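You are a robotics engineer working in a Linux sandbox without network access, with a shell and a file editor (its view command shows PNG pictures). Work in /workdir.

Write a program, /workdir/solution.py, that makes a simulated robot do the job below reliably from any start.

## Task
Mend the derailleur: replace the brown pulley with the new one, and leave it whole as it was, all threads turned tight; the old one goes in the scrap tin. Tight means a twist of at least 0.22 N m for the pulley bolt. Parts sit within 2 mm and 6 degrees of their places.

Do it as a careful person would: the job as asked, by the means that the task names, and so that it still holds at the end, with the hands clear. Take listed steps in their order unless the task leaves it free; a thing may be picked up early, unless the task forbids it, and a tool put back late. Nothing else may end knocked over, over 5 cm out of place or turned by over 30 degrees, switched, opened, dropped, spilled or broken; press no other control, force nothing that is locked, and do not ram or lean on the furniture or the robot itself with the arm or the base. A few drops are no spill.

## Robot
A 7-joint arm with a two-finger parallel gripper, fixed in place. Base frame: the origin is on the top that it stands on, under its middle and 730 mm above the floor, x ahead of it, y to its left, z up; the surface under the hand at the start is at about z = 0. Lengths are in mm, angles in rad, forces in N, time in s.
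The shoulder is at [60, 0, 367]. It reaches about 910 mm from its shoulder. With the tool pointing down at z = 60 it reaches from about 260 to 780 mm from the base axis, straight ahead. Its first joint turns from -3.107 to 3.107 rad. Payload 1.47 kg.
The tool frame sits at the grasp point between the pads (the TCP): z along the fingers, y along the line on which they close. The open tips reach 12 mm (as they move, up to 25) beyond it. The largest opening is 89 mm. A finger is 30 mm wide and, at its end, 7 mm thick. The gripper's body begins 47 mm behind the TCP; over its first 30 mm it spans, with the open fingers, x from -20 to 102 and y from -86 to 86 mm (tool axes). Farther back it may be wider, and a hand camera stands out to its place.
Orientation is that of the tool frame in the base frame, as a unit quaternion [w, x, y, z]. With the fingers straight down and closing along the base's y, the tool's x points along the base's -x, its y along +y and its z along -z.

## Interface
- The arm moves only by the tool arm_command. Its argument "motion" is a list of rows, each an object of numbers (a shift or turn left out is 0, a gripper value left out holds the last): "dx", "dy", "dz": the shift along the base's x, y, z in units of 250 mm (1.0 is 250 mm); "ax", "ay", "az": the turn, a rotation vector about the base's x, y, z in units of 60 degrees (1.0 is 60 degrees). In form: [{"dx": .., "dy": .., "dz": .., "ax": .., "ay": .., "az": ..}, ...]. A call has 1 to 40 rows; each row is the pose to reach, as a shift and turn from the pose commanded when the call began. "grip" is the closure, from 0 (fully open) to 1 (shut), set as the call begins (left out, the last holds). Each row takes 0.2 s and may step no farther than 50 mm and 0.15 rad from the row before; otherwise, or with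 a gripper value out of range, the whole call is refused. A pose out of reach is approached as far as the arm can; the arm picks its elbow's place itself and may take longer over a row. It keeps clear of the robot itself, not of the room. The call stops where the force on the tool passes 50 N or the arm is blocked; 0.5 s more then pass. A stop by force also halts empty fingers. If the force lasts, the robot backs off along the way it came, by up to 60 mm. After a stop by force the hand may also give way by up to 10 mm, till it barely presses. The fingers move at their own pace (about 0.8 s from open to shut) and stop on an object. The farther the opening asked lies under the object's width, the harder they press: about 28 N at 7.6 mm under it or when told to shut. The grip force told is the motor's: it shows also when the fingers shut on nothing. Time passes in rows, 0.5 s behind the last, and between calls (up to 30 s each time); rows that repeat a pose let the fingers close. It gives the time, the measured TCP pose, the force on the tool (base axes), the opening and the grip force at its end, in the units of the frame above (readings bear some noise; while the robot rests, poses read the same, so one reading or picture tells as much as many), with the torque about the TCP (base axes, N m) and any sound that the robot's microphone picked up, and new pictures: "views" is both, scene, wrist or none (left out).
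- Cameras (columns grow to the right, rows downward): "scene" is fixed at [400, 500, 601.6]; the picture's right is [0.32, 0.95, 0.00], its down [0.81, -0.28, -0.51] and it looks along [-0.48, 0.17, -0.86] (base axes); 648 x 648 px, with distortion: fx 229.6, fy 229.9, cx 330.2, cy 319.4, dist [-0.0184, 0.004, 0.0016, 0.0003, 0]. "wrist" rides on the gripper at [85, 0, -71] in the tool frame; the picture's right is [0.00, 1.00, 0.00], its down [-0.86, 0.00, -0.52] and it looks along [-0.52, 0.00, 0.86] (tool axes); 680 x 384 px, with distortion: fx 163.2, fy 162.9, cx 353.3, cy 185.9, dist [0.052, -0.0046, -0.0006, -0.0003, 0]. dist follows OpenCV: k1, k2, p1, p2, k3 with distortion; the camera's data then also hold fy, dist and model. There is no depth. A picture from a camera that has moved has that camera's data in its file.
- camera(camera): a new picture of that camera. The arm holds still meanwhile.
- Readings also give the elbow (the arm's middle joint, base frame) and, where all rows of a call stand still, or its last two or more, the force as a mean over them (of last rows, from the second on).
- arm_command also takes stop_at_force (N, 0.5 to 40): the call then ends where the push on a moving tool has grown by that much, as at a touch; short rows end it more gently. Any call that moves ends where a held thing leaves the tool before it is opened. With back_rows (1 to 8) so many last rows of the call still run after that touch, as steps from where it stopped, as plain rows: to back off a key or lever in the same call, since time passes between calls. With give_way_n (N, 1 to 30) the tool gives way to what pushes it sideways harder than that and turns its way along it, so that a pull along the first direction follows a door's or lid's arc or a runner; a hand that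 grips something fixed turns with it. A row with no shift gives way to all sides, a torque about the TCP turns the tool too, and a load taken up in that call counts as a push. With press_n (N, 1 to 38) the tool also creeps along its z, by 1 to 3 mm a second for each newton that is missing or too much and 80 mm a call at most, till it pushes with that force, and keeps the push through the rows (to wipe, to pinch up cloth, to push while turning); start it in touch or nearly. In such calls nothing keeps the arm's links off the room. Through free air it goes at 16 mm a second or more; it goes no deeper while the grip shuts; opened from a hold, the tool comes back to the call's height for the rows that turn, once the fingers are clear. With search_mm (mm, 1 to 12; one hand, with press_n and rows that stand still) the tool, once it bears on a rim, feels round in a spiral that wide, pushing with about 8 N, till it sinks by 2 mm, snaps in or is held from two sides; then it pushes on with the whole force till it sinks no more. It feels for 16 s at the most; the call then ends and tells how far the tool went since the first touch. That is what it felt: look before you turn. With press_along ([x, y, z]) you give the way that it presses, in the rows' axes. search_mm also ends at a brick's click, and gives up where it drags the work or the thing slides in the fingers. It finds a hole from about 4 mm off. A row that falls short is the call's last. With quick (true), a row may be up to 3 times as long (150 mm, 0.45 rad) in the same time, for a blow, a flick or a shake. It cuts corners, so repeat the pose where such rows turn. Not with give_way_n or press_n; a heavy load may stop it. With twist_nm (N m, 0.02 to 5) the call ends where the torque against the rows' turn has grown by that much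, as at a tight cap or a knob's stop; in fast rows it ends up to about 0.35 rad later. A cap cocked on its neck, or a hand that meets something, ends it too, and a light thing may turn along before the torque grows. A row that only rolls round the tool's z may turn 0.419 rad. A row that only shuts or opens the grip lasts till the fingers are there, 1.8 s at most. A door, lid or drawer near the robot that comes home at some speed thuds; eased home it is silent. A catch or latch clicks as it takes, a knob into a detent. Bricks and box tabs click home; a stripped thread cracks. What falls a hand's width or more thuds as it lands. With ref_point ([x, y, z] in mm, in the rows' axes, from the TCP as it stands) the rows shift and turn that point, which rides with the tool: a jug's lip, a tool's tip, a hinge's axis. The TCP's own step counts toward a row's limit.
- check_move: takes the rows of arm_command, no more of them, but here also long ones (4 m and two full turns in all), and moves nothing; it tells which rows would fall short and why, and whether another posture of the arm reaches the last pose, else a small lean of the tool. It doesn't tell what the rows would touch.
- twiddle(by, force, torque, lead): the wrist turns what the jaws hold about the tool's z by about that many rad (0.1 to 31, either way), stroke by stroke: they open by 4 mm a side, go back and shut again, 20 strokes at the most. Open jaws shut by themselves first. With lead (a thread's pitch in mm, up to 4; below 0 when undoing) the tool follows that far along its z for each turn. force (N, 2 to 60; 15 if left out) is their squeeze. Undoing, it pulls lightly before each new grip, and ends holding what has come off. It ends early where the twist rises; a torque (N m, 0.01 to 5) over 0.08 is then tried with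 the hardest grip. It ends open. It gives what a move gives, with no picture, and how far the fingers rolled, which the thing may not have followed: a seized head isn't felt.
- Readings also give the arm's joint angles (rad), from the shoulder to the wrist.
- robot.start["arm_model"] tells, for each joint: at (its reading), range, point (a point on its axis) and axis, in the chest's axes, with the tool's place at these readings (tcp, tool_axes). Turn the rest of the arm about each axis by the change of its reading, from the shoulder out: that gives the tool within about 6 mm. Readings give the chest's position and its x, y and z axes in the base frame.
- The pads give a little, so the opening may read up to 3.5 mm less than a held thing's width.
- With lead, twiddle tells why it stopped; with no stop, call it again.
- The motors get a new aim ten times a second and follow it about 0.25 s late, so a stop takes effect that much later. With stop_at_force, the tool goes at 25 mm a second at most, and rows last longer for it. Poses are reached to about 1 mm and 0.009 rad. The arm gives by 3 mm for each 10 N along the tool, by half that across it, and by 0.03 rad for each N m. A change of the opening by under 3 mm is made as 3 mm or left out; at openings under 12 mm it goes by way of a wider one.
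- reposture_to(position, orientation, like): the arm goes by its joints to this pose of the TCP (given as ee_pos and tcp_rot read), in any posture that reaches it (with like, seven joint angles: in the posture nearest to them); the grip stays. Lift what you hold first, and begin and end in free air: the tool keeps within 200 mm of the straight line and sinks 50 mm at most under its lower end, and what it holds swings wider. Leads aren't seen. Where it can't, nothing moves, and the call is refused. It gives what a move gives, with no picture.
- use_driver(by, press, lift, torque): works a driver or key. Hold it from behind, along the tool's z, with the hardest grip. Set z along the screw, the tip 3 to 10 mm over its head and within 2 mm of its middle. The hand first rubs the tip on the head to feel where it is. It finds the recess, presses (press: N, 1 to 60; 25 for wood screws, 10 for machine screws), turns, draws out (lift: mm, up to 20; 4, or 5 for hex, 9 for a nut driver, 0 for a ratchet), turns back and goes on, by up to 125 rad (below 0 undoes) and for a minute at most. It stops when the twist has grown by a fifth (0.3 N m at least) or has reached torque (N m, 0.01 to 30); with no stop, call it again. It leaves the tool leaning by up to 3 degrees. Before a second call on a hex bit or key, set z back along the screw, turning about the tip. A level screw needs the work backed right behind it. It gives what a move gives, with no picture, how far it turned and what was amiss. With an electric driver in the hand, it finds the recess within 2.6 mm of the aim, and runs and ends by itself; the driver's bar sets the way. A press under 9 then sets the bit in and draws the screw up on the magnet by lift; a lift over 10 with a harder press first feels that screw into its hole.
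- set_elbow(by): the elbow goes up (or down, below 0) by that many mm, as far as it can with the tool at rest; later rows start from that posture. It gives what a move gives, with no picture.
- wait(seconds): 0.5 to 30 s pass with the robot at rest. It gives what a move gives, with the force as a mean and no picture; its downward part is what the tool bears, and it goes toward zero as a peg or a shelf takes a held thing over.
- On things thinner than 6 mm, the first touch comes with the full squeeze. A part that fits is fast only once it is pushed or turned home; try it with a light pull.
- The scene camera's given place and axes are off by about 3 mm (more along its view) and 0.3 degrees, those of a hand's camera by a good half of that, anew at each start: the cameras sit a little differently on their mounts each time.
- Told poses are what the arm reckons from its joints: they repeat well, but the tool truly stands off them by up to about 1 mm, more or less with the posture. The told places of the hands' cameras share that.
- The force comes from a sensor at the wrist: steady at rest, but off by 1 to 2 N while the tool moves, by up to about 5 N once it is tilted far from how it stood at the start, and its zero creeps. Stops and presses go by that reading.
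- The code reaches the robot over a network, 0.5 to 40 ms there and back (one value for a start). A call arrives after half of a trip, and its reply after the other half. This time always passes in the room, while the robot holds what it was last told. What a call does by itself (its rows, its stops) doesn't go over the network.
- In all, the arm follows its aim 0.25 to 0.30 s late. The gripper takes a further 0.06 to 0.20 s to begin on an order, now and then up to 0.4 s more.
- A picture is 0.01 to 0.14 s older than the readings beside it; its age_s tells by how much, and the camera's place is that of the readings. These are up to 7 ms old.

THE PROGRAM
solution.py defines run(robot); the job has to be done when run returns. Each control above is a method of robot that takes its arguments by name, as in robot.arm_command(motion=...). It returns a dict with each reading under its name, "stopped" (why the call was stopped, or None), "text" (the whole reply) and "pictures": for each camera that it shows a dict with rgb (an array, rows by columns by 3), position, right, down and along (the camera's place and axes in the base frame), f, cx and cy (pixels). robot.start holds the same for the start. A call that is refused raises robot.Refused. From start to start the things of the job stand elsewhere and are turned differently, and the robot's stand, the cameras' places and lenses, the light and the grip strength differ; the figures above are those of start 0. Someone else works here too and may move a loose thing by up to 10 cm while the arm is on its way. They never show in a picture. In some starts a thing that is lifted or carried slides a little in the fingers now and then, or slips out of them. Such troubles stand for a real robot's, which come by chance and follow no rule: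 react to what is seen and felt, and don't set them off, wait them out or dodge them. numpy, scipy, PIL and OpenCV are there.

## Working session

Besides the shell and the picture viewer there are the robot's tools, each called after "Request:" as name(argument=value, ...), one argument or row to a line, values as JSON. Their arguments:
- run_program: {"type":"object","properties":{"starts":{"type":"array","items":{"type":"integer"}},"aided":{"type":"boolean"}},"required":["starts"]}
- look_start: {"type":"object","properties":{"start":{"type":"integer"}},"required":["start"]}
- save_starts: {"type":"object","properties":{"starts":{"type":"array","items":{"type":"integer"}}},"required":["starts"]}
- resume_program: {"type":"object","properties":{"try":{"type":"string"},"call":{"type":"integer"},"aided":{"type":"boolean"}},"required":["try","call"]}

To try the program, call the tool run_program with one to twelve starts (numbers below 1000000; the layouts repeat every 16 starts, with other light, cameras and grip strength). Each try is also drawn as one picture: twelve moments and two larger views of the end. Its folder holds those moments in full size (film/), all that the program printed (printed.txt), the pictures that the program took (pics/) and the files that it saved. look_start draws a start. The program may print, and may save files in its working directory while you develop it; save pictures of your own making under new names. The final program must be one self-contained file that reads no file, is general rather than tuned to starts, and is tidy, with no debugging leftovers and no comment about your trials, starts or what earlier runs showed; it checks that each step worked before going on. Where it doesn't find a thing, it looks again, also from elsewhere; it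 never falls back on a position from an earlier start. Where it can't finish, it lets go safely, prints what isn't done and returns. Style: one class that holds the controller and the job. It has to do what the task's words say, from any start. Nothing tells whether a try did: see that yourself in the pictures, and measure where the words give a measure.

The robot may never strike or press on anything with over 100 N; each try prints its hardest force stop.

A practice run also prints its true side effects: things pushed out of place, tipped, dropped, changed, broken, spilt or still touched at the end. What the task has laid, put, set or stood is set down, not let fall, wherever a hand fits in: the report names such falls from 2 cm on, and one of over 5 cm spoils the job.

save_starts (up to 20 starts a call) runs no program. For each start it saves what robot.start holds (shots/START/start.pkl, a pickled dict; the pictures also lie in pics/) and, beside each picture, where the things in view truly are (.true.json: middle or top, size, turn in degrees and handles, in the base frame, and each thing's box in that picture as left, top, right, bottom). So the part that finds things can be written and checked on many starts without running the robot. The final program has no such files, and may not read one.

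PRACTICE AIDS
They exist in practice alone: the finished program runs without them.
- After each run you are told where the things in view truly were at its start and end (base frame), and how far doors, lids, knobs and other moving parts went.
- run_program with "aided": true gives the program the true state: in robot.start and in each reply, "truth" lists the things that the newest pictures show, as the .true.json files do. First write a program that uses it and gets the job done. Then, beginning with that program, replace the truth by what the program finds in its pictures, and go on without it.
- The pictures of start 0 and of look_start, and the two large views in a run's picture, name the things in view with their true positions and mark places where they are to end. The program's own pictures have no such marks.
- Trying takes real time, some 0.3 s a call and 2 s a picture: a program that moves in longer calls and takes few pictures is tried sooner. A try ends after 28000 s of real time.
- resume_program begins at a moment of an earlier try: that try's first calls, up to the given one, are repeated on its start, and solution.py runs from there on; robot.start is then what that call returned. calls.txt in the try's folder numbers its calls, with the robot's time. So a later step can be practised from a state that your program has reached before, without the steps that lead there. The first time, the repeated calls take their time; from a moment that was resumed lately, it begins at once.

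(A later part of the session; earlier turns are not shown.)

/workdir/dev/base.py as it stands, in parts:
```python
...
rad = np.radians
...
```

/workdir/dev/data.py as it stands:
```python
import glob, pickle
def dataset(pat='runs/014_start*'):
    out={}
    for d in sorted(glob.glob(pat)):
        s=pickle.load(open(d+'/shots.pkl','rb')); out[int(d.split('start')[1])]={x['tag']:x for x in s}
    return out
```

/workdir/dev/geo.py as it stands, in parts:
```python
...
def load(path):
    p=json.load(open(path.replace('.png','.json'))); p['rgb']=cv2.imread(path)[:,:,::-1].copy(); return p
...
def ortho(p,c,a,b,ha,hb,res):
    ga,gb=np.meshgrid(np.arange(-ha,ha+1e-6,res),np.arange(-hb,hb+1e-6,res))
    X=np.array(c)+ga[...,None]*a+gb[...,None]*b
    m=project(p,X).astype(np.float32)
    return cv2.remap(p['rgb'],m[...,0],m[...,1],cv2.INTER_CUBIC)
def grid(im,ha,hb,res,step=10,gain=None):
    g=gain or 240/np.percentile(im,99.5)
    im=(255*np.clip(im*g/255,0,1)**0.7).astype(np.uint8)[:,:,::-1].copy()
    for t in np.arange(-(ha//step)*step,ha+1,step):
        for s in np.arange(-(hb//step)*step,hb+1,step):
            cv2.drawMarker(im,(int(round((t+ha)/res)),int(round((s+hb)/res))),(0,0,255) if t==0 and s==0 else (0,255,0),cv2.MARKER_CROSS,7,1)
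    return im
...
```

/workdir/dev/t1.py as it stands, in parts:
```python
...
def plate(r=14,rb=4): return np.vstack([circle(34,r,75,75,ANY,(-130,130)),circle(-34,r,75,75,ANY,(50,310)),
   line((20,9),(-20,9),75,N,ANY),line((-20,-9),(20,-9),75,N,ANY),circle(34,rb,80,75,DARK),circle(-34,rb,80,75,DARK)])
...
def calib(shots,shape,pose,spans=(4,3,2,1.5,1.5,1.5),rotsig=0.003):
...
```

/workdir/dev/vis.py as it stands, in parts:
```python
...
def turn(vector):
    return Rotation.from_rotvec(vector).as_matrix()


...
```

View /workdir/v/a.png

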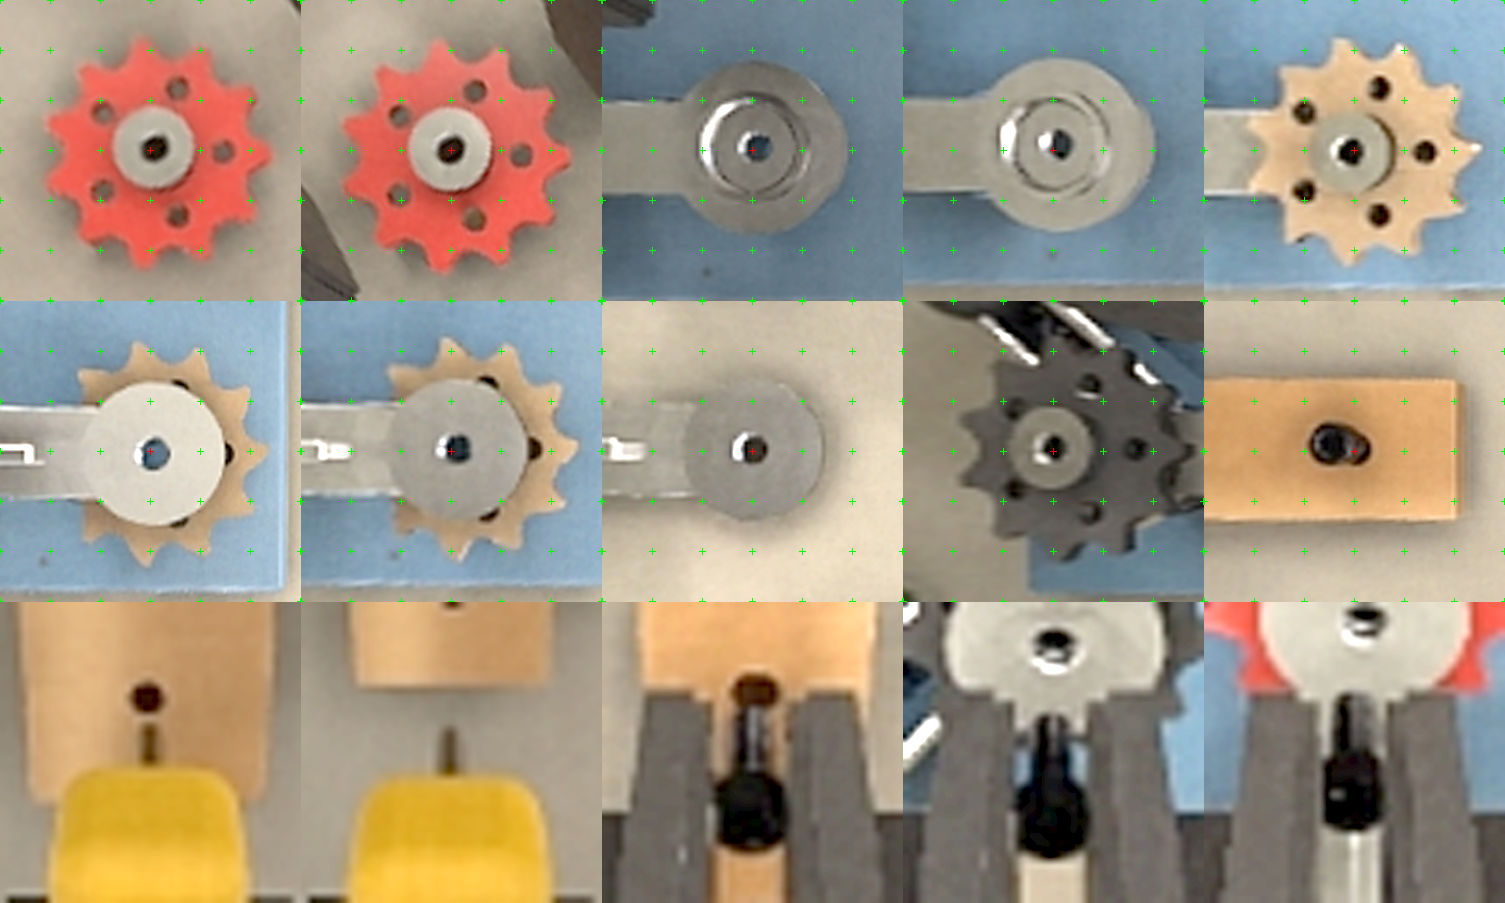

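```bash
cd /workdir; for r in 005 006 012; do echo == $r; cut -c1-420 runs/${r}_start6/printed.txt | grep -v settle | head -22; done; sed -n 230,262p runs/012_start6/calls.txt | cut -c1-200
```

```text
== 005
wait | yaw -1.9 tilt 0.34 t: 48.3; ee_pos: [219.7, 572.4, 168.1]; force: [0.4, -0.2, 0.2]; mean force: [0.22, -0.28, 0.57]; moment: [-0.04, 0.06, 0.0]; width: 16.1; finger_force: 23.0
driver | yaw -115.4 tilt 0.70 t: 97.4; ee_pos: [220.4, 573.1, 175.6]; force: [0.2, 0.1, -0.5]; moment: [-0.01, 0.02, 0.0]; width: 16.1; finger_force: 22.7; turned: -13.648
[0.684, 0.763, 0.785, 1.635, -0.621, 1.016, -2.595]
   truth [('pulley bolt', [268.0, 524.0, 70.0], 135.0, 0, [61.0, 80.0]), ('pulley bolt', [220.0, 572.0, 72.0], -139.0, 0, [63.0, 82.0]), ('tee handle hex key', [220.0, 572.0, 129.0], -115.0, 0, [84.0, 175.0])]
driver | yaw -111.0 tilt 0.72 t: 143.9; ee_pos: [219.6, 571.6, 176.0]; force: [0.1, 0.0, -0.1]; moment: [0.0, 0.02, -0.01]; width: 16.1; finger_force: 22.8; turned: -13.02
[0.609, 0.82, 0.897, 1.63, -0.719, 1.063, -2.62]
   truth [('pulley bolt', [268.0, 524.0, 70.0], 135.0, 0, [61.0, 80.0]), ('pulley bolt', [220.0, 572.0, 74.0], -140.0, 0, [64.0, 83.0]), ('tee handle hex key', [219.0, 571.0, 130.0], -111.0, 0, [85.0, 175.0])]
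driver | yaw -119.1 tilt 0.36 t: 165.5; ee_pos: [219.7, 570.5, 176.5]; force: [0.2, -0.3, -0.2]; moment: [0.04, 0.03, 0.0]; width: 16.1; finger_force: 23.2; turned: -6.37; stopped: it comes no further out
[0.606, 0.808, 0.892, 1.644, -0.714, 1.049, -2.482]
   truth [('pulley bolt', [268.0, 524.0, 70.0], 135.0, 0, [61.0, 80.0]), ('pulley bolt', [220.0, 572.0, 74.0], -148.0, 0, [64.0, 83.0]), ('tee handle hex key', [219.0, 570.0, 131.0], -119.0, 1, [85.0, 176.0])]
== 006
0 [220.6, 572.0, 196.6] [1.222, 0.553, 0.091, 1.669, -0.058, 0.92, -1.025] [-0.11  0.04]
dx 1 [220.6, 572.1, 196.7] [1.222, 0.553, 0.089, 1.669, -0.058, 0.92, -1.025] [-0.11  0.04]
dx 1 [220.6, 572.0, 196.6] [1.222, 0.553, 0.089, 1.669, -0.058, 0.92, -1.025] [-0.11  0.04]
dx 1 [220.6, 572.0, 196.6] [1.222, 0.553, 0.089, 1.669, -0.058, 0.92, -1.025] [-0.11  0.04]
dx 1 [222.0, 571.9, 196.5] [1.22, 0.555, 0.089, 1.667, -0.058, 0.92, -1.028] [-0.11  0.04]
dx 1 [221.8, 572.0, 196.5] [1.22, 0.555, 0.089, 1.669, -0.058, 0.92, -1.028] [-0.11  0.04]
dx 1 [221.8, 572.0, 196.5] [1.22, 0.555, 0.089, 1.667, -0.058, 0.92, -1.028] [-0.11  0.04]
dx 1 [221.8, 572.0, 196.5] [1.22, 0.555, 0.089, 1.667, -0.058, 0.92, -1.028] [-0.11  0.04]
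dx 1 [223.6, 571.6, 196.4] [1.218, 0.555, 0.089, 1.667, -0.058, 0.922, -1.03] [-0.11  0.04]
dx 1 [223.5, 571.7, 196.4] [1.218, 0.557, 0.089, 1.667, -0.058, 0.922, -1.03] [-0.11  0.04]
dx 1 [223.5, 571.7, 196.4] [1.218, 0.555, 0.089, 1.667, -0.058, 0.922, -1.03] [-0.11  0.04]
dx -1 [223.5, 571.7, 196.4] [1.218, 0.555, 0.089, 1.667, -0.058, 0.922, -1.03] [-0.11  0.04]
dx -1 [223.5, 571.7, 196.4] [1.218, 0.555, 0.089, 1.667, -0.058, 0.922, -1.03] [-0.11  0.04]
dx -1 [221.8, 571.9, 196.3] [1.22, 0.555, 0.091, 1.669, -0.058, 0.92, -1.026] [-0.11  0.04]
dx -1 [221.9, 571.9, 196.4] [1.22, 0.555, 0.091, 1.669, -0.058, 0.92, -1.028] [-0.11  0.04]
dx -1 [221.9, 571.9, 196.4] [1.22, 0.555, 0.091, 1.669, -0.058, 0.92, -1.028] [-0.11  0.04]
dx -1 [221.9, 571.9, 196.4] [1.22, 0.555, 0.091, 1.669, -0.058, 0.92, -1.028] [-0.11  0.04]
dx -1 [221.9, 571.9, 196.4] [1.22, 0.555, 0.091, 1.669, -0.058, 0.92, -1.028] [-0.11  0.04]
dx -1 [220.2, 572.1, 197.4] [1.222, 0.552, 0.091, 1.669, -0.059, 0.922, -1.025] [-0.11  0.04]
dx -1 [220.4, 572.0, 197.2] [1.222, 0.553, 0.091, 1.669, -0.058, 0.922, -1.025] [-0.11  0.04]
dx -1 [220.4, 572.0, 197.2] [1.222, 0.553, 0.091, 1.669, -0.058, 0.922, -1.025] [-0.11  0.04]
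dz 1 [220.4, 572.0, 197.2] [1.222, 0.553, 0.091, 1.669, -0.058, 0.922, -1.025] [-0.11  0.04]
== 012
grip | yaw 135.0 tilt 0.26 t: 512.4; p: [81.3, 669.3, 101.0]; force: [0.5, 0.2, 0.5]; mean force: [0.41, 0.13, 0.3]; width: 15.7; ff: 22.8
   truth [('tee handl', [81.0, 669.0, 147.0], 135.0, 2, [101.0, 193.0])]
M driver | yaw -78.2 tilt 1.06 t: 575.2; p: [220.2, 571.8, 171.6]; force: [0.2, -0.3, 0.2]; moment: [0.04, 0.01, -0.02]; width: 15.7; ff: 22.9; turned: 12.287
   truth [('pulley bo', [268.0, 525.0, 74.0], 46.0, 0, [64.0, 83.0]), ('tee handl', [220.0, 571.0, 129.0], -78.0, 1, [83.0, 175.0])]
M driver | yaw -0.3 tilt 1.02 t: 614.5; p: [219.8, 572.1, 164.4]; force: [-1.2, 1.1, 0.0]; moment: [0.04, 0.28, 0.0]; width: 16.1; ff: 23.5; turned: 12.182; stopped: the twist has grown
   truth [('pulley bo', [268.0, 525.0, 74.0], 46.0, 0, [64.0, 83.0]), ('pulley bo', [220.0, 573.0, 70.0], -148.0, 0, [61.0, 80.0]), ('tee handl', [220.0, 572.0, 122.0], 0.0, 1, [76.0, 167.0])]
M wait | yaw -0.3 tilt 1.13 t: 615.5; p: [219.7, 572.1, 164.4]; force: [-1.3, 0.9, -0.1]; mean force: [-1.2, 0.79, 0.04]; moment: [0.05, 0.22, 0.0]; width: 16.1; ff: 22.5
230 501.9 s arm_command
231 501.9 s camera
232 502.8 s arm_command
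233 503.5 s arm_command
234 504.3 s arm_command
235 506.8 s arm_command
236 506.8 s camera
237 508.5 s arm_command
238 509.4 s arm_command
239 510.4 s arm_command
240 511.3 s arm_command
241 512.4 s arm_command
242 514.2 s arm_command
243 515.7 s arm_command
244 515.7 s camera
245 515.7 s camera
246 518.0 s arm_command
247 518.8 s arm_command
248 575.2 s use_driver
249 575.2 s camera
250 575.2 s camera
251 614.5 s use_driver
252 614.5 s camera
253 614.5 s camera
254 615.5 s wait
```

```bash
cd /workdir; python3 - <<'E'
import pickle,numpy as np
for s in range(0,16,3):
    d=pickle.load(open('shots/%d/start.pkl'%s,'rb'))
    print(s,d['ee_pos'],d['tcp_rot'],d.get('chest position'),d['joint angles'],np.round(d['pictures']['scene']['position']))
print(d.keys()); print(d['arm_model'])
E
cat > dev/t4.py <<'E'
import sys; sys.path.insert(0,'dev')
import t1
from t1 import *
from geo import ortho,grid,U,V
import pickle
D=dataset()
def mkview(s,off=np.zeros(6)):
    p=s['pic']; R=s['rot']
    v=dict(p); v['tool']=R
    v['eye']=np.array(p['position'])+R@off[:3]
    v['axes']=turn(R@off[3:])@np.array([p['right'],p['down'],p['along']]).T
    if 'sm' not in p:
        rgb=p['rgb'].astype(np.float32)
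        p['sm']=cv2.GaussianBlur((rgb/np.median(rgb))**2.2*45,(0,0),0.6)
    v['smooth']=p['sm']
    return v
t1.mkview=mkview
cal={}
for s in D:
    C=np.array([t['centre'] for t in D[s]['survey']['truth'] if t['name']=='cage plate'][0])*[1,1,0]
    pose,off,m,info=calib([D[s][t] for t in ['obl45','obl-45','obl135','top45','top135','top-45']],plate(),(C,turn(Z*rad(135))),rotsig=1e-5)
    cal[s]=(pose,off)
pickle.dump(cal,open('dev/cal2.pkl','wb'))
def avg(tag,c,h1,h2,res):
    acc=0
    for s in D:
        (p,R),off=cal[s]; pic=dict(D[s][tag]['pic']); pic['position']=mkview(D[s][tag],off)['eye']
        im=ortho(pic,p+c[0]*U+c[1]*V+c[2]*Z,U,V,h1,h2,res).astype(float); acc=acc+im/np.median(im)
    return grid(acc,h1,h2,res,step=10)
a=[avg('key135',(200,-30,103),45,35,.2),avg('obl45',(200,-30,103),45,35,.2),avg('top45',(200,-30,44),45,35,.2)]
b=[avg('rack45',(20,140,19),45,35,.2),avg('obl45',(170,100,25),45,35,.2),avg('rack45',(170,100,25),45,35,.2)]
cv2.imwrite('v/a.png',np.vstack([np.hstack(a),np.hstack(b)]))
a=[avg('top45',(-20,-20,16),110,70,.33),avg('obl135',(-20,-20,16),110,70,.33)]
b=[avg('mid',(-220,80,33),110,70,.33),avg('obl-45',(-20,-20,16),110,70,.33)]
cv2.imwrite('v/b.png',np.vstack([np.hstack(a),np.hstack(b)]))
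E
python3 dev/t4.py
```

```text
0 [-23.9, 487.1, 308.5] [0.0, -0.001, 1.0, 0.0] [0.0, -0.1, 367.0] [1.644, 0.099, 0.099, 1.979, -0.01, 1.065, -1.393] [400. 500. 602.]
3 [201.7, 469.5, 317.8] [0.0, 0.0, 1.0, 0.0] [0.1, -0.1, 367.1] [1.171, 0.077, 0.11, 1.977, -0.009, 1.087, -1.857] [ 50. 650. 762.]
6 [204.7, 461.2, 287.4] [0.0, 0.0, 1.0, 0.0] [0.2, 0.2, 367.0] [1.164, 0.086, 0.105, 2.058, -0.01, 0.998, -1.868] [400. 650. 602.]
9 [385.3, 111.4, 357.6] [-0.001, 0.0, 1.0, 0.0] [-0.0, 0.1, 366.9] [1.244, -0.642, -0.742, 2.36, -0.431, 1.311, -2.41] [ 400. -500.  602.]
12 [284.9, 287.1, 257.1] [0.0, 0.0, 1.0, 0.0] [0.0, 0.1, 367.0] [0.766, -0.26, 0.138, 2.524, 0.047, 0.876, -2.272] [ 50. 500. 602.]
15 [-148.2, 438.1, 294.6] [0.0, 0.0, 1.0, -0.001] [-0.0, 0.1, 366.9] [1.648, 0.091, 0.377, 2.037, -0.038, 1.023, -1.1] [400. 650. 602.]
dict_keys(['stopped', 'text', 't', 'ee_pos', 'tcp_rot', 'force', 'moment', 'width', 'finger_force', 'joint angles', 'elbow', 'chest position', 'chest axes', 'pictures', 'arm_model'])
{'at': [1.64689, 0.09041, 0.37717, 2.03662, -0.0384, 1.02241, -1.09903], 'range': [[-3.05433, 3.05433], [-2.02458, 2.05949], [-3.05433, 3.05433], [-0.05236, 3.15905], [-3.05433, 3.05433], [-1.65806, 3.10669], [-3.05433, 3.05433]], 'point': [[60.0, 0.0, 0.0], [60.0, 0.0, 0.0], [58.0, 26.4, 291.8], [35.0, 73.4, 287.4], [-113.5, 370.9, 174.6], [-113.5, 370.9, 174.6], [-148.1, 438.4, 77.5]], 'axis': [[0.0, 0.0, 1.0], [-0.9971, -0.0759, 0.0], [-0.0069, 0.09, 0.9959], [-0.8991, -0.4364, 0.0332], [-0.3879, 0.7595, -0.5222], [-0.8907, -0.4546, 0.0005], [0.0001, -0.0012, -1.0]], 'slides': [False, False, False, False, False, False, False], 'tcp': [-148.1, 438.3, -72.3], 'tool_axes': [[-1.0, -0.0001, -0.0001], [-0.0001, 1.0, -0.0012], [0.0001, -0.0012, -1.0]]}
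```

View /workdir/v/a.png

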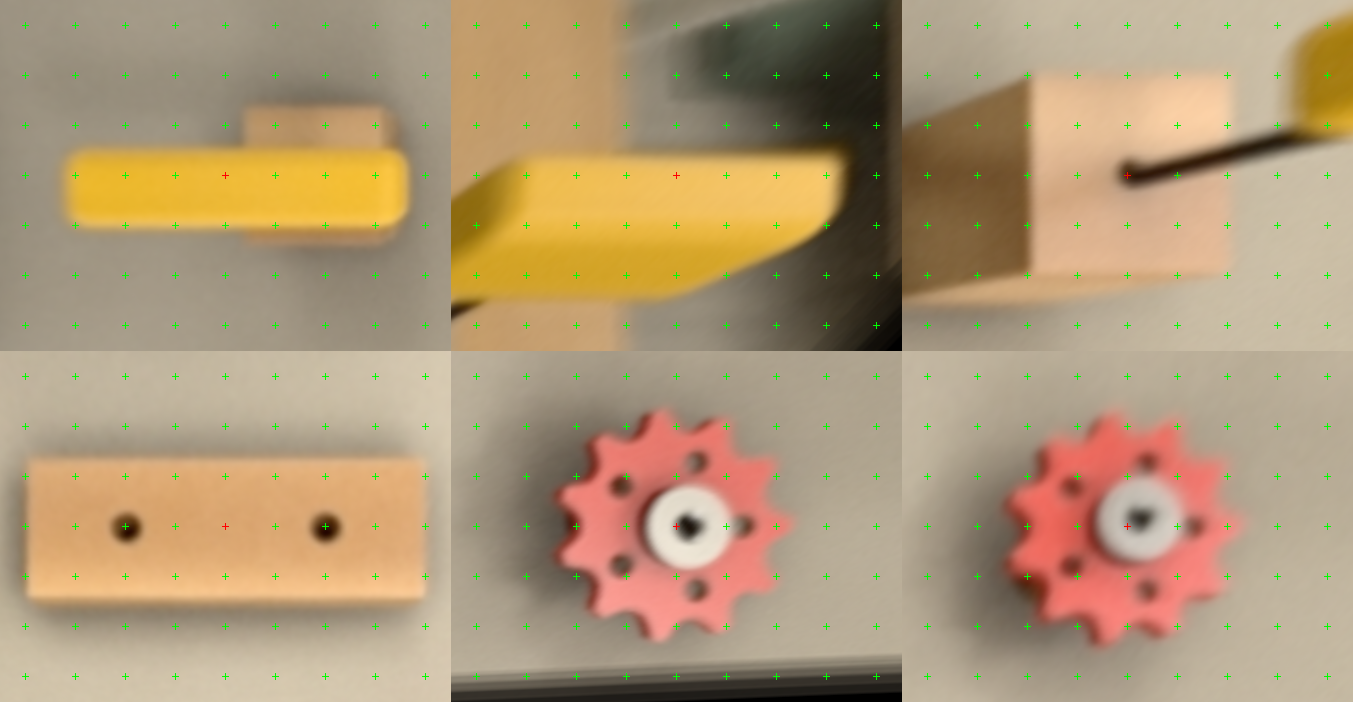

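View /workdir/v/b.png

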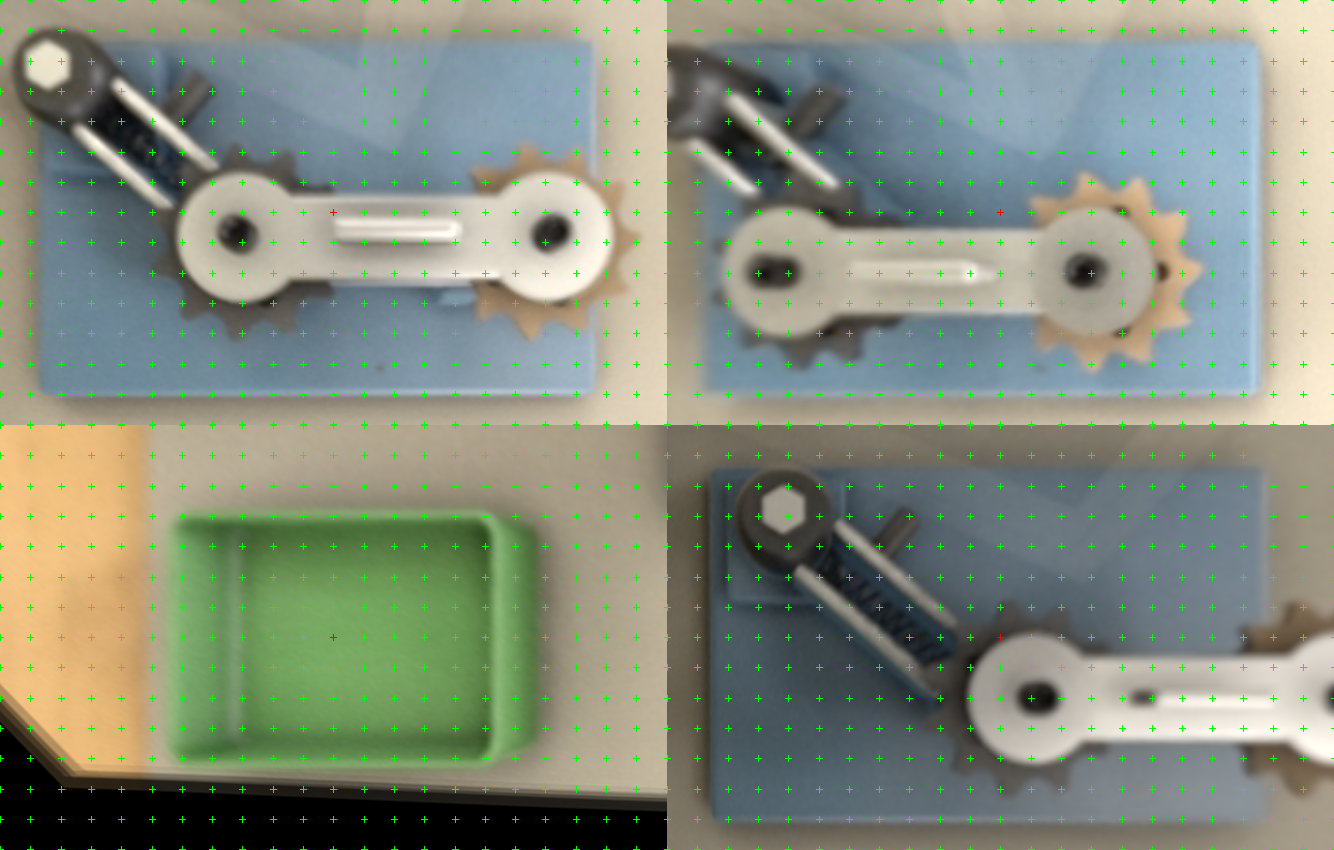

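```bash
cd /workdir; cat > dev/vis.py <<'E'
import cv2
import numpy as np
from scipy.spatial.transform import Rotation

X, Y, Z = np.eye(3)
rad = np.radians
norm = np.linalg.norm


# Geometry. A pose is a pair (position, rotation matrix) in the base frame.

def unit(a):
    return a / np.maximum(norm(a, axis=-1, keepdims=True), 1e-9)


def turn(vector):
    return Rotation.from_rotvec(vector).as_matrix()


def rotvec(matrix):
    return Rotation.from_matrix(matrix).as_rotvec()


def wrap(angle, period=2 * np.pi):
    return (angle + period / 2) % period - period / 2


def heading(R):
    return np.arctan2(R[1, 0], R[0, 0])


def down(yaw):
    """The tool pointing straight down with its x along this heading."""
    return turn(yaw * Z) @ np.diag([1.0, -1.0, -1.0])


def spot(pose, x=0.0, y=0.0, z=0.0):
    return pose[0] + pose[1] @ [x, y, z]


# Outlines. Each row is a point on the rim of an upright prism: x, y, top, its outward normal (3),
# the bottom (seen instead of the top on the camera's side) and the tint (3) that fades outward.

ANY, DARK = np.zeros(3), np.full(3, -0.58)
BLUE, RED, GREEN = np.array([-0.75, 0, 0.75]), np.array([0.75, -0.75, 0]), np.array([-0.45, 0.85, -0.4])
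YELLOW, BROWN = np.array([0.45, 0.35, -0.8]), np.array([0.75, 0, -0.75])


def outline(xy, normals, top, bottom, tint):
    n = np.ones((len(xy), 1))
    return np.hstack([xy, n * top, unit(normals), n * 0, n * bottom, n * tint])


def circle(x, radius, top, bottom, tint, arc=(0, 360)):
    n = max(5, int(radius * rad(arc[1] - arc[0]) / 1.2))
    angles = rad(arc[0] + (np.arange(n) + 0.5) / n * (arc[1] - arc[0]))
    rays = np.column_stack([np.cos(angles), np.sin(angles)])
    return outline([x, 0] + radius * rays, rays, top, bottom, tint)


def line(a, b, top, bottom, tint):
    a, b = np.array(a, float), np.array(b, float)
    n = max(4, int(norm(b - a) / 2.5))
    points = a + np.outer((np.arange(n) + 0.5) / n, b - a)
    return outline(points, np.tile((b - a)[::-1] * [1, -1], (n, 1)), top, bottom, tint)


def rectangle(x0, x1, y0, y1, top, bottom, tint, corner=3):
    sides = (((x0 + corner, y0), (x1 - corner, y0)), ((x1, y0 + corner), (x1, y1 - corner)),
             ((x1 - corner, y1), (x0 + corner, y1)), ((x0, y1 - corner), (x0, y0 + corner)))
    return np.vstack([line(a, b, top, bottom, tint) for a, b in sides])


def teeth(tint):
    """The rim of an eleven-tooth pulley."""
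    phase, radius, slant = np.array([(-0.16, 21.2, -50), (0.16, 21.2, 50), (0.33, 19.3, 28), (0.5, 18.8, 0),
                                     (0.67, 19.3, -28)]).T
    angles = ((np.arange(11)[:, None] + phase) * TOOTH).ravel()
    facing = angles + np.tile(rad(slant), 11)
    return outline(np.tile(radius, 11)[:, None] * np.column_stack([np.cos(angles), np.sin(angles)]),
                   np.column_stack([np.cos(facing), np.sin(facing)]), 6, 2, tint)


def rod(radius, length):
    """The lower end of a dark rod as the hand's camera sees it in the hand."""
    flanks = [outline([[0, side * radius]], [[0, side]], z, z, DARK) for z in np.linspace(1, length, 5) for side in (-1, 1)]
    return np.vstack(flanks + [circle(0, radius, 0, 0, DARK, (-50, 50))])


def shifted(shape, x=0.0, z=0.0):
    return shape + [x, 0, z, 0, 0, 0, z, 0, 0, 0]


TOOTH = 2 * np.pi / 11
BOARD, SEAT, PLATE_SEAT, AXLE = 9.0, 64.0, 70.0, 34.0
STAND = rectangle(-115, 65, -40, 75, 17, BOARD, BLUE)
PLATE = np.vstack([circle(AXLE, 14, 5, 5, ANY, (-130, 130)), circle(-AXLE, 14, 5, 5, ANY, (50, 310)),
                   line((20, 9), (-20, 9), 5, np.nan, ANY), line((-20, -9), (20, -9), 5, np.nan, ANY)])
HEAD = circle(0, 4, 19, 14, DARK)
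CAGE = np.vstack([shifted(PLATE, z=PLATE_SEAT), shifted(HEAD, AXLE, 61), shifted(HEAD, -AXLE, 61)])
NEW_PULLEY = np.vstack([teeth(RED), circle(0, 8, 8, 6, -RED)])
OLD_PULLEY = np.vstack([teeth(BROWN), circle(0, 8, 8, 6, -BROWN)])
HANDLE = rectangle(-34, 34, -8, 8, 89, 77, YELLOW, 4)
BLOCK = rectangle(-20, 20, -20, 20, 44, BOARD, BROWN)
RACK = np.vstack([rectangle(-40, 40, -14, 14, 19, BOARD, BROWN)])
TIN = rectangle(-54, 54, -42, 42, 24, 3, GREEN, 10)


# Pictures.

def project(view, points):
    q = (np.asarray(points, float) - view["eye"]) @ view["axes"]
    x, y = np.moveaxis(np.clip(q[..., :2] / np.maximum(q[..., 2:], 1.0), -2.6, 2.6), -1, 0)
    k1, k2, p1, p2, k3 = view["dist"]
    r2 = np.minimum(x * x + y * y, 6.5)
    gain = 1 + r2 * (k1 + r2 * (k2 + r2 * k3))
    return np.stack([view["f"] * (x * gain + 2 * p1 * x * y + p2 * (r2 + 2 * x * x)) + view["cx"],
                     view["fy"] * (y * gain + p1 * (r2 + 2 * y * y) + 2 * p2 * x * y) + view["cy"]], -1)


def inside(view, pixels):
    return np.all((pixels > 3) & (pixels < np.array(view["rgb"].shape[1::-1]) - 4), -1)


def sample(image, pixels):
    return cv2.remap(image, pixels.astype(np.float32), None, cv2.INTER_CUBIC, borderMode=cv2.BORDER_REPLICATE)


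def make_view(picture, tool, mount):
    """A picture with its camera's true place, and its colours as linear light and as logarithms."""
    level = picture["rgb"].astype(np.float32) / np.float32(np.median(picture["rgb"]))
    return dict(picture, tool=tool, eye=np.array(picture["position"]) + tool[1] @ mount,
                axes=np.array([picture["right"], picture["down"], picture["along"]]).T,
                light=cv2.GaussianBlur(level ** 2.2, (0, 0), 0.6),
                log=np.log(cv2.GaussianBlur(level, (0, 0), 0.7) + 0.15))


def plan(view, centre, half, scale):
    """The level plane through centre as seen from above: log colours, where they are seen, and the points."""
    steps = np.arange(-half, half + 1) * scale
    points = centre + steps[None, :, None] * X + steps[:, None, None] * Y
    pixels = project(view, points)
    return sample(view["log"], pixels), inside(view, pixels), points


def silhouette(view, shape, pose):
    """The outline's points, normals and tints as this camera would see them."""
    p, R = pose
    points = shape[:, :3].copy()
    near = np.sum(((view["eye"] - p) @ R - points) * shape[:, 3:6], 1) > 0
    points[near, 2] = shape[near, 6]
    keep = np.isfinite(points[:, 2])
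    return points[keep] @ R.T + p, shape[keep, 3:6] @ R.T, shape[keep, 7:]


def edge_field(log, seen, tint, blur):
    """Two maps that agree with an outline's normals where it lies on edges of this tint."""
    log = cv2.GaussianBlur(log, (0, 0), blur)
    gx, gy = (-cv2.Sobel(log, -1, *order) / 8 for order in ((1, 0), (0, 1)))
    if tint.any():
        a, b = gx @ tint, gy @ tint
        size = np.hypot(a, b)
        size = np.hypot(size, 2.5 * np.percentile(size[seen], 35) + 0.012)
    else:
        a, b = np.sum(gx * gx - gy * gy, 2), np.sum(2 * gx * gy, 2)
        size = np.sum(gx * gx + gy * gy, 2)
        size = size + (2 * np.sqrt(np.percentile(size[seen], 25)) + 0.008) ** 2
    return [(m * seen / size).astype(np.float32) for m in (a, b)]


def search(view, shape, near, radius, yaws, count=1):
    """The best places for an upright shape round near, as (score, pose); a full match scores about 0.9."""
    extent = norm(shape[:, :2], axis=1).max()
    scale = float(np.clip(max(extent / 40, radius / 170), 0.5, 2.5))
    level = near + np.median(shape[:, 2]) * Z
    kernels = []
    for yaw in yaws:
        points, normals, tints = silhouette(view, shape, (near, turn(yaw * Z)))
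        rays = points - view["eye"]
        flat = view["eye"] + rays * ((level - view["eye"])[2] / rays[:, 2:])
        kernels.append((np.rint((flat - level)[:, :2] / scale).astype(int), heading_of(normals), tints))
    k = max(np.abs(cells).max() for cells, _, _ in kernels)
    half = int(radius / scale) + 1
    log, seen, points = plan(view, level, half + k, scale)
    if seen.sum() < 50:
        return [(0.0, (near, turn(yaws[0] * Z)))]
    fields = [(tint, edge_field(log, seen, tint, 1.0)) for tint in np.unique(shape[:, 7:], axis=0)]
    scores = np.zeros((len(yaws), 2 * half + 1, 2 * half + 1), np.float32)
    for score, (cells, angles, tints) in zip(scores, kernels):
        for tint, maps in fields:
            mine = np.all(tints == tint, 1)
            for field, wave in zip(maps, (np.cos, np.sin)):
                kernel = np.zeros((2 * k + 1, 2 * k + 1), np.float32)
                np.add.at(kernel, (cells[mine, 1] + k, cells[mine, 0] + k), wave(angles[mine] * (1 if tint.any() else 2)))
                score += cv2.matchTemplate(field, kernel, cv2.TM_CCORR) / len(cells)
    places = points[k:-k, k:-k] + near - level
    best, found = scores.max(0), []
    for _ in range(count):
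        i, j = np.unravel_index(np.argmax(best), best.shape)
        found.append((float(best[i, j]), (places[i, j], turn(yaws[np.argmax(scores[:, i, j])] * Z))))
        best[norm(places - places[i, j], axis=2) < extent] = -1
    return found


def heading_of(vectors):
    return np.arctan2(vectors[..., 1], vectors[..., 0])


def measure_edges(view, shape, pose, span):
    """For each outline point: where it is, how its pixel moves with it, the way to the nearest edge and its weight."""
    points, normals, tints = silhouette(view, shape, pose)
    at = project(view, points)
    out = unit(project(view, points + 0.2 * np.cross(pose[1][:, 2], normals)) - at)[:, ::-1] * [1, -1]
    out *= np.sign(np.sum(out * (project(view, points + 0.2 * normals) - at), 1))[:, None]
    steps = np.arange(-span - 0.75, span + 0.76, 0.25)
    profile = sample(view["light"], at[:, None] + steps[None, :, None] * out[:, None])
    fall, steps = profile[:, :-4] - profile[:, 4:], steps[3:-3]
    strength = np.where(tints.any(1)[:, None], np.einsum("nsc,nc->ns", fall, tints), norm(fall, axis=2))
    before, here, after = strength[:, :-2], strength[:, 1:-1], strength[:, 2:]
    peaks = np.where((here >= before) & (here > after), np.maximum(here, 0), 0)
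    pick = np.arange(len(at)), np.argmax(peaks * np.exp(-0.5 * (steps / span) ** 2), 1)
    offset = steps[pick[1]] + np.clip(0.125 * (before - after)[pick] / np.minimum((before - 2 * here + after)[pick], -1e-6), -0.2, 0.2)
    contrast = peaks[pick] / (profile.mean((1, 2)) + 0.15)
    slopes = np.column_stack([np.sum((project(view, points + 0.1 * e) - at) * out, 1) / 0.1 for e in np.eye(3)])
    return points, slopes, offset, inside(view, at) * contrast ** 2 / (contrast ** 2 + 0.15 ** 2)


def refine(views, shape, pose, freedom=(5, 5, 0, 0, 0, 0.1), mount_freedom=0.0):
    """Fits a pose to the edges, within freedom along and about its own axes, and so the camera's mount if asked.

    Gives the pose, the share of the outline that lies on edges and the mount's shift."""
    p, R = pose
    prior = np.diag(1 / np.maximum(np.r_[freedom, [mount_freedom] * 3], 1e-5) ** 2)
    total = np.zeros(9)
    for span in (3, 2, 1.5, 1.5):
        rows, offsets, weights = [], [], []
        for view in views:
            tool = view["tool"][1]
            points, slopes, offset, weight = measure_edges(dict(view, eye=view["eye"] + tool @ total[6:]), shape, (p, R), span)
            rows.append(np.hstack([slopes @ R, np.cross(points - p, slopes) @ R, -slopes @ tool]))
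            offsets.append(offset)
            weights.append(weight)
        A, b, w = np.vstack(rows), np.concatenate(offsets), np.concatenate(weights)
        step = np.zeros(9)
        for _ in range(6):
            trust = w / (1 + ((b - A @ step) / (0.3 * span)) ** 2) / 0.6 ** 2
            step = np.linalg.solve(A.T @ (A * trust[:, None]) + prior, A.T @ (trust * b) - prior @ total)
        p, R, total = p + R @ step[:3], R @ turn(step[3:6]), total + step
    return (p, R), float(np.mean((w > 0.3) & (np.abs(b - A @ step) < 0.7))), total[6:]
E
cat > dev/t5.py <<'E'
import sys,time,pickle; sys.path.insert(0,'dev')
from data import *; from vis import *
D=dataset(); cal=pickle.load(open('dev/cal2.pkl','rb'))
np.set_printoptions(precision=1,suppress=True,linewidth=250)
def loc(pose,ref): return (pose[0]-ref[0])@ref[1]
def f(r,ref): return '%.2f %s %.0f'%(r[0],loc(r[1],ref)[:2],np.degrees(wrap(heading(r[1][1])-heading(ref[1]))))
for s in D:
    ref,off=cal[s]
    V={t:make_view(x['pic'],(x['pos'],x['rot']),np.zeros(3)) for t,x in D[s].items()}
    t0=time.time()
    for tag in ('up','survey'):
        v=V[tag]; below=v['eye']*[1,1,0]
        r=search(v,STAND,below,450,rad(np.arange(0,360,6)),3)
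        print(s,tag,[f(x,ref) for x in r])
    v=V['survey']; below=v['eye']*[1,1,0]
    print('   ',end='')
    for name,sh,z,per,n in (('key',HANDLE,13,np.pi,18),('tin',TIN,9,np.pi,18),('rack',RACK,0,np.pi,18),('new',NEW_PULLEY,19,TOOTH,6)):
        r=search(v,sh,below+z*Z,400,np.arange(n)*per/n,2)
        print(name,[f(x,ref) for x in r],end=' ')
    print('%.1f'%(time.time()-t0))
E
python3 dev/t5.py
```

```text
16 up ['0.83 [ 0.2 -2.6] -3', '0.66 [ -80.8 -384.5] 93', '0.53 [-234.7 -354.6] 45']
16 survey ['0.89 [-49.3  36.3] 177', '0.68 [-19.3 190.1] 177', '0.51 [-268.4 -122.9] -93']
   key ['0.95 [191.5  25.8] 5', '0.80 [-222.9   77.1] 5'] tin ['0.95 [-219.4  -79.3] 5', '0.36 [261.3  15.9] 5'] rack ['0.84 [263.   47.5] 5', '0.79 [-36.6 183.7] -45'] new ['0.67 [ 33.3 157.1] -108', '0.44 [-64.8  35.6] -124'] 0.6
17 up ['0.87 [-48.   34.3] 177', '0.72 [ -81.6 -469.5] -87', '0.52 [-148.8 -328. ] -93']
17 survey ['0.90 [2.6 1. ] 3', '0.71 [ 73.4 170.7] 3', '0.48 [-230.7   43.4] 87']
   key ['0.97 [192.9  25.3] 5', '0.85 [-133.2   91.9] 5'] tin ['0.94 [-216.4  -81.2] -5', '0.32 [246.2   2. ] 5'] rack ['0.88 [247.8  36.9] -5', '0.79 [ 26.6 118.5] 5'] new ['0.76 [ -8.3 549.4] -119', '0.72 [ 78.1 173.4] -119'] 0.5
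18 up ['0.68 [-51.8  36. ] 177', '0.66 [ -79.8 -407.6] 105', '0.57 [-268.4 -246.1] 177']
18 survey ['0.90 [1.6 0.4] 3', '0.74 [  9.3 184.2] -3', '0.48 [-263.6   -9.3] -87']
   key ['0.94 [194.5  25.7] 5', '0.75 [-69.5 168. ] -45'] tin ['0.96 [-220.1  -81. ] 5', '0.33 [262.7   3.9] 5'] rack ['0.83 [-56.1 214.6] -45', '0.81 [266.1  37.1] -5'] new ['0.71 [ 18.7 192.7] -119', '0.39 [-65.   33.2] -124'] 0.5
20 up ['0.85 [-51.6  38.1] 177', '0.78 [ -46.4 -451.6] -87', '0.62 [261.3 -69.8] 93']
20 survey ['0.93 [1.7 0.7] -3', '0.75 [ 14.1 264.1] -171', '0.50 [-224.5   39.6] 87']
   key ['0.96 [195.8  28.3] 5', '0.77 [-225.2   96.6] 5'] tin ['0.97 [-216.9  -78.1] 5', '0.33 [255.7   5. ] -5'] rack ['0.84 [264.  40.] -5', '0.81 [ -2.2 253. ] -35'] new ['0.67 [ 71. 243.] -135', '0.37 [-108.7  253. ] -135'] 0.5
21 up ['0.91 [-47.1  32.7] 177', '0.71 [ -44.7 -446.3] 93', '0.59 [-184.3 -455.4] 69']
21 survey ['0.94 [-1.8 -1.6] -3', '0.58 [-104.6  192.7] 159', '0.52 [-261.4 -124. ] -87']
   key ['0.98 [193.4  25.2] 5', '0.88 [  22.2 -123.2] 5'] tin ['0.91 [-222.4  -78.6] -5', '0.33 [228.3  13.6] 5'] rack ['0.95 [  17.3 -138.1] -5', '0.91 [233.3  45.2] 5'] new ['0.91 [168.6 -99.7] -129', '0.71 [-59.7 141.3] -135'] 0.5
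23 up ['0.76 [3.1 2.4] -3', '0.61 [ 94.  318.6] 99', '0.55 [268.1 -61.8] 93']
23 survey ['0.91 [3.7 1.5] 3', '0.75 [ 46.8 263. ] -177', '0.49 [-110.6  240.4] -171']
   key ['0.97 [197.3  25.3] 5', '0.78 [ 21.3 198.7] -35'] tin ['0.94 [-213.9  -81.9] 5', '0.30 [252.2   3.5] 5'] rack ['0.87 [252.2  36.8] -5', '0.82 [ 29.8 253.6] -45'] new ['0.70 [104.6 238.4] -135', '0.39 [-75.  255.5] -135'] 0.5
24 up ['0.79 [-51.1  36.4] 177', '0.65 [-33.5 227.3] 177', '0.63 [240.6  38.3] -3']
24 survey ['0.88 [-44.6  32.3] -177', '0.78 [ 40.2 180.8] 3', '0.50 [-226.7   41.1] 87']
   key ['0.96 [201.6  24.9] 5', '0.79 [-24.7 161.3] -35'] tin ['0.93 [-217.6  -81.7] -5', '0.33 [254.9   1.6] -5'] rack ['0.85 [258.2  34.9] -5', '0.79 [-244.3  121.3] -5'] new ['0.76 [ 50.2 186.2] -108', '0.45 [-96.3 419.1] -119'] 0.5
25 up ['0.83 [-2.9 -2.3] -3', '0.66 [ 232.  -121.1] -87', '0.52 [ 16.9 225.8] -93']
25 survey ['0.91 [3.3 2.4] 3', '0.76 [ 47.8 180.9] 3', '0.49 [-228.2   39.9] 93']
   key ['0.97 [196.9  26.3] 5', '0.83 [-152.4   93.4] 5'] tin ['0.95 [-214.2  -81.1] 5', '0.30 [250.1   2.9] -5'] rack ['0.87 [251.8  37.9] -5', '0.80 [-94.1 121.6] 5'] new ['0.72 [ 60.7 189.6] -135', '0.38 [ 86.1 417.5] -113'] 0.5
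26 up ['0.83 [-46.1  32.8] -177', '0.67 [-81.2 184.9] -15', '0.66 [ -32.8 -437.5] -93']
26 survey ['0.93 [-48.   34.5] 177', '0.76 [-121.9  214.9] 165', '0.51 [-240.9 -115.4] -177']
   key ['0.98 [196.4  25.1] 5', '0.88 [  23.1 -124.3] 5'] tin ['0.89 [-223.1  -84. ] 5', '0.35 [231.4  83.3] -85'] rack ['0.95 [  19.7 -141. ] 5', '0.90 [238.   46.6] -5'] new ['0.91 [ 169.5 -101.3] -130', '0.67 [-71.2 170.3] -135'] 0.5
28 up ['0.65 [-131.9 -419.1] 99', '0.61 [-50.8  37. ] 177', '0.54 [-172.6 -283. ] -3']
28 survey ['0.88 [-46.4  33.6] 177', '0.72 [  6.5 270.5] -177', '0.49 [-232.    38.8] 93']
   key ['0.94 [192.4  24.5] 5', '0.73 [-323.4  190.6] -75'] tin ['0.95 [-220.1  -82.2] 5', '0.35 [-27.4 420.4] 25'] rack ['0.82 [ -9.  262.3] -45', '0.79 [272.3  34.5] -5'] new ['0.66 [ 62.5 244. ] -135', '0.41 [-112.2  265.6] -135'] 0.5
29 up ['0.65 [-0.2 -2.5] 3', '0.64 [  25.5 -370.3] 87', '0.57 [ 228.8 -124.3] -87']
29 survey ['0.74 [2.6 4.4] 3', '0.51 [-224.2  -71.8] 87', '0.50 [230.6  -6.1] -93']
   key ['0.98 [194.7  25.8] 5', '0.89 [  10.6 -122.6] 5'] tin ['0.94 [-215.4  -81.1] 5', '0.32 [226.2  13.9] 5'] rack ['0.96 [  18.8 -137.7] 5', '0.88 [248.1  48.7] 5'] new ['0.91 [168.8 -98.8] -130', '0.77 [-24.5  93.9] -135'] 0.5
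31 up ['0.85 [-2.5 -4.1] -3', '0.73 [ -63.3 -370.2] 93', '0.57 [-199.7 -255.7] 177']
31 survey ['0.90 [-43.3  40.4] 177', '0.73 [ 57.1 187.4] 3', '0.50 [-264.1   -4.5] -93']
   key ['0.95 [195.4  31.4] 5', '0.78 [-230.7   96.7] 5'] tin ['0.97 [-215.2  -74.6] 5', '0.33 [258.7   8.3] 5'] rack ['0.84 [-16.4 212.1] -45', '0.82 [276.9  43.3] -5'] new ['0.69 [ 53.5 192.4] -118', '0.39 [-122.9  225.1] -135'] 0.5
```

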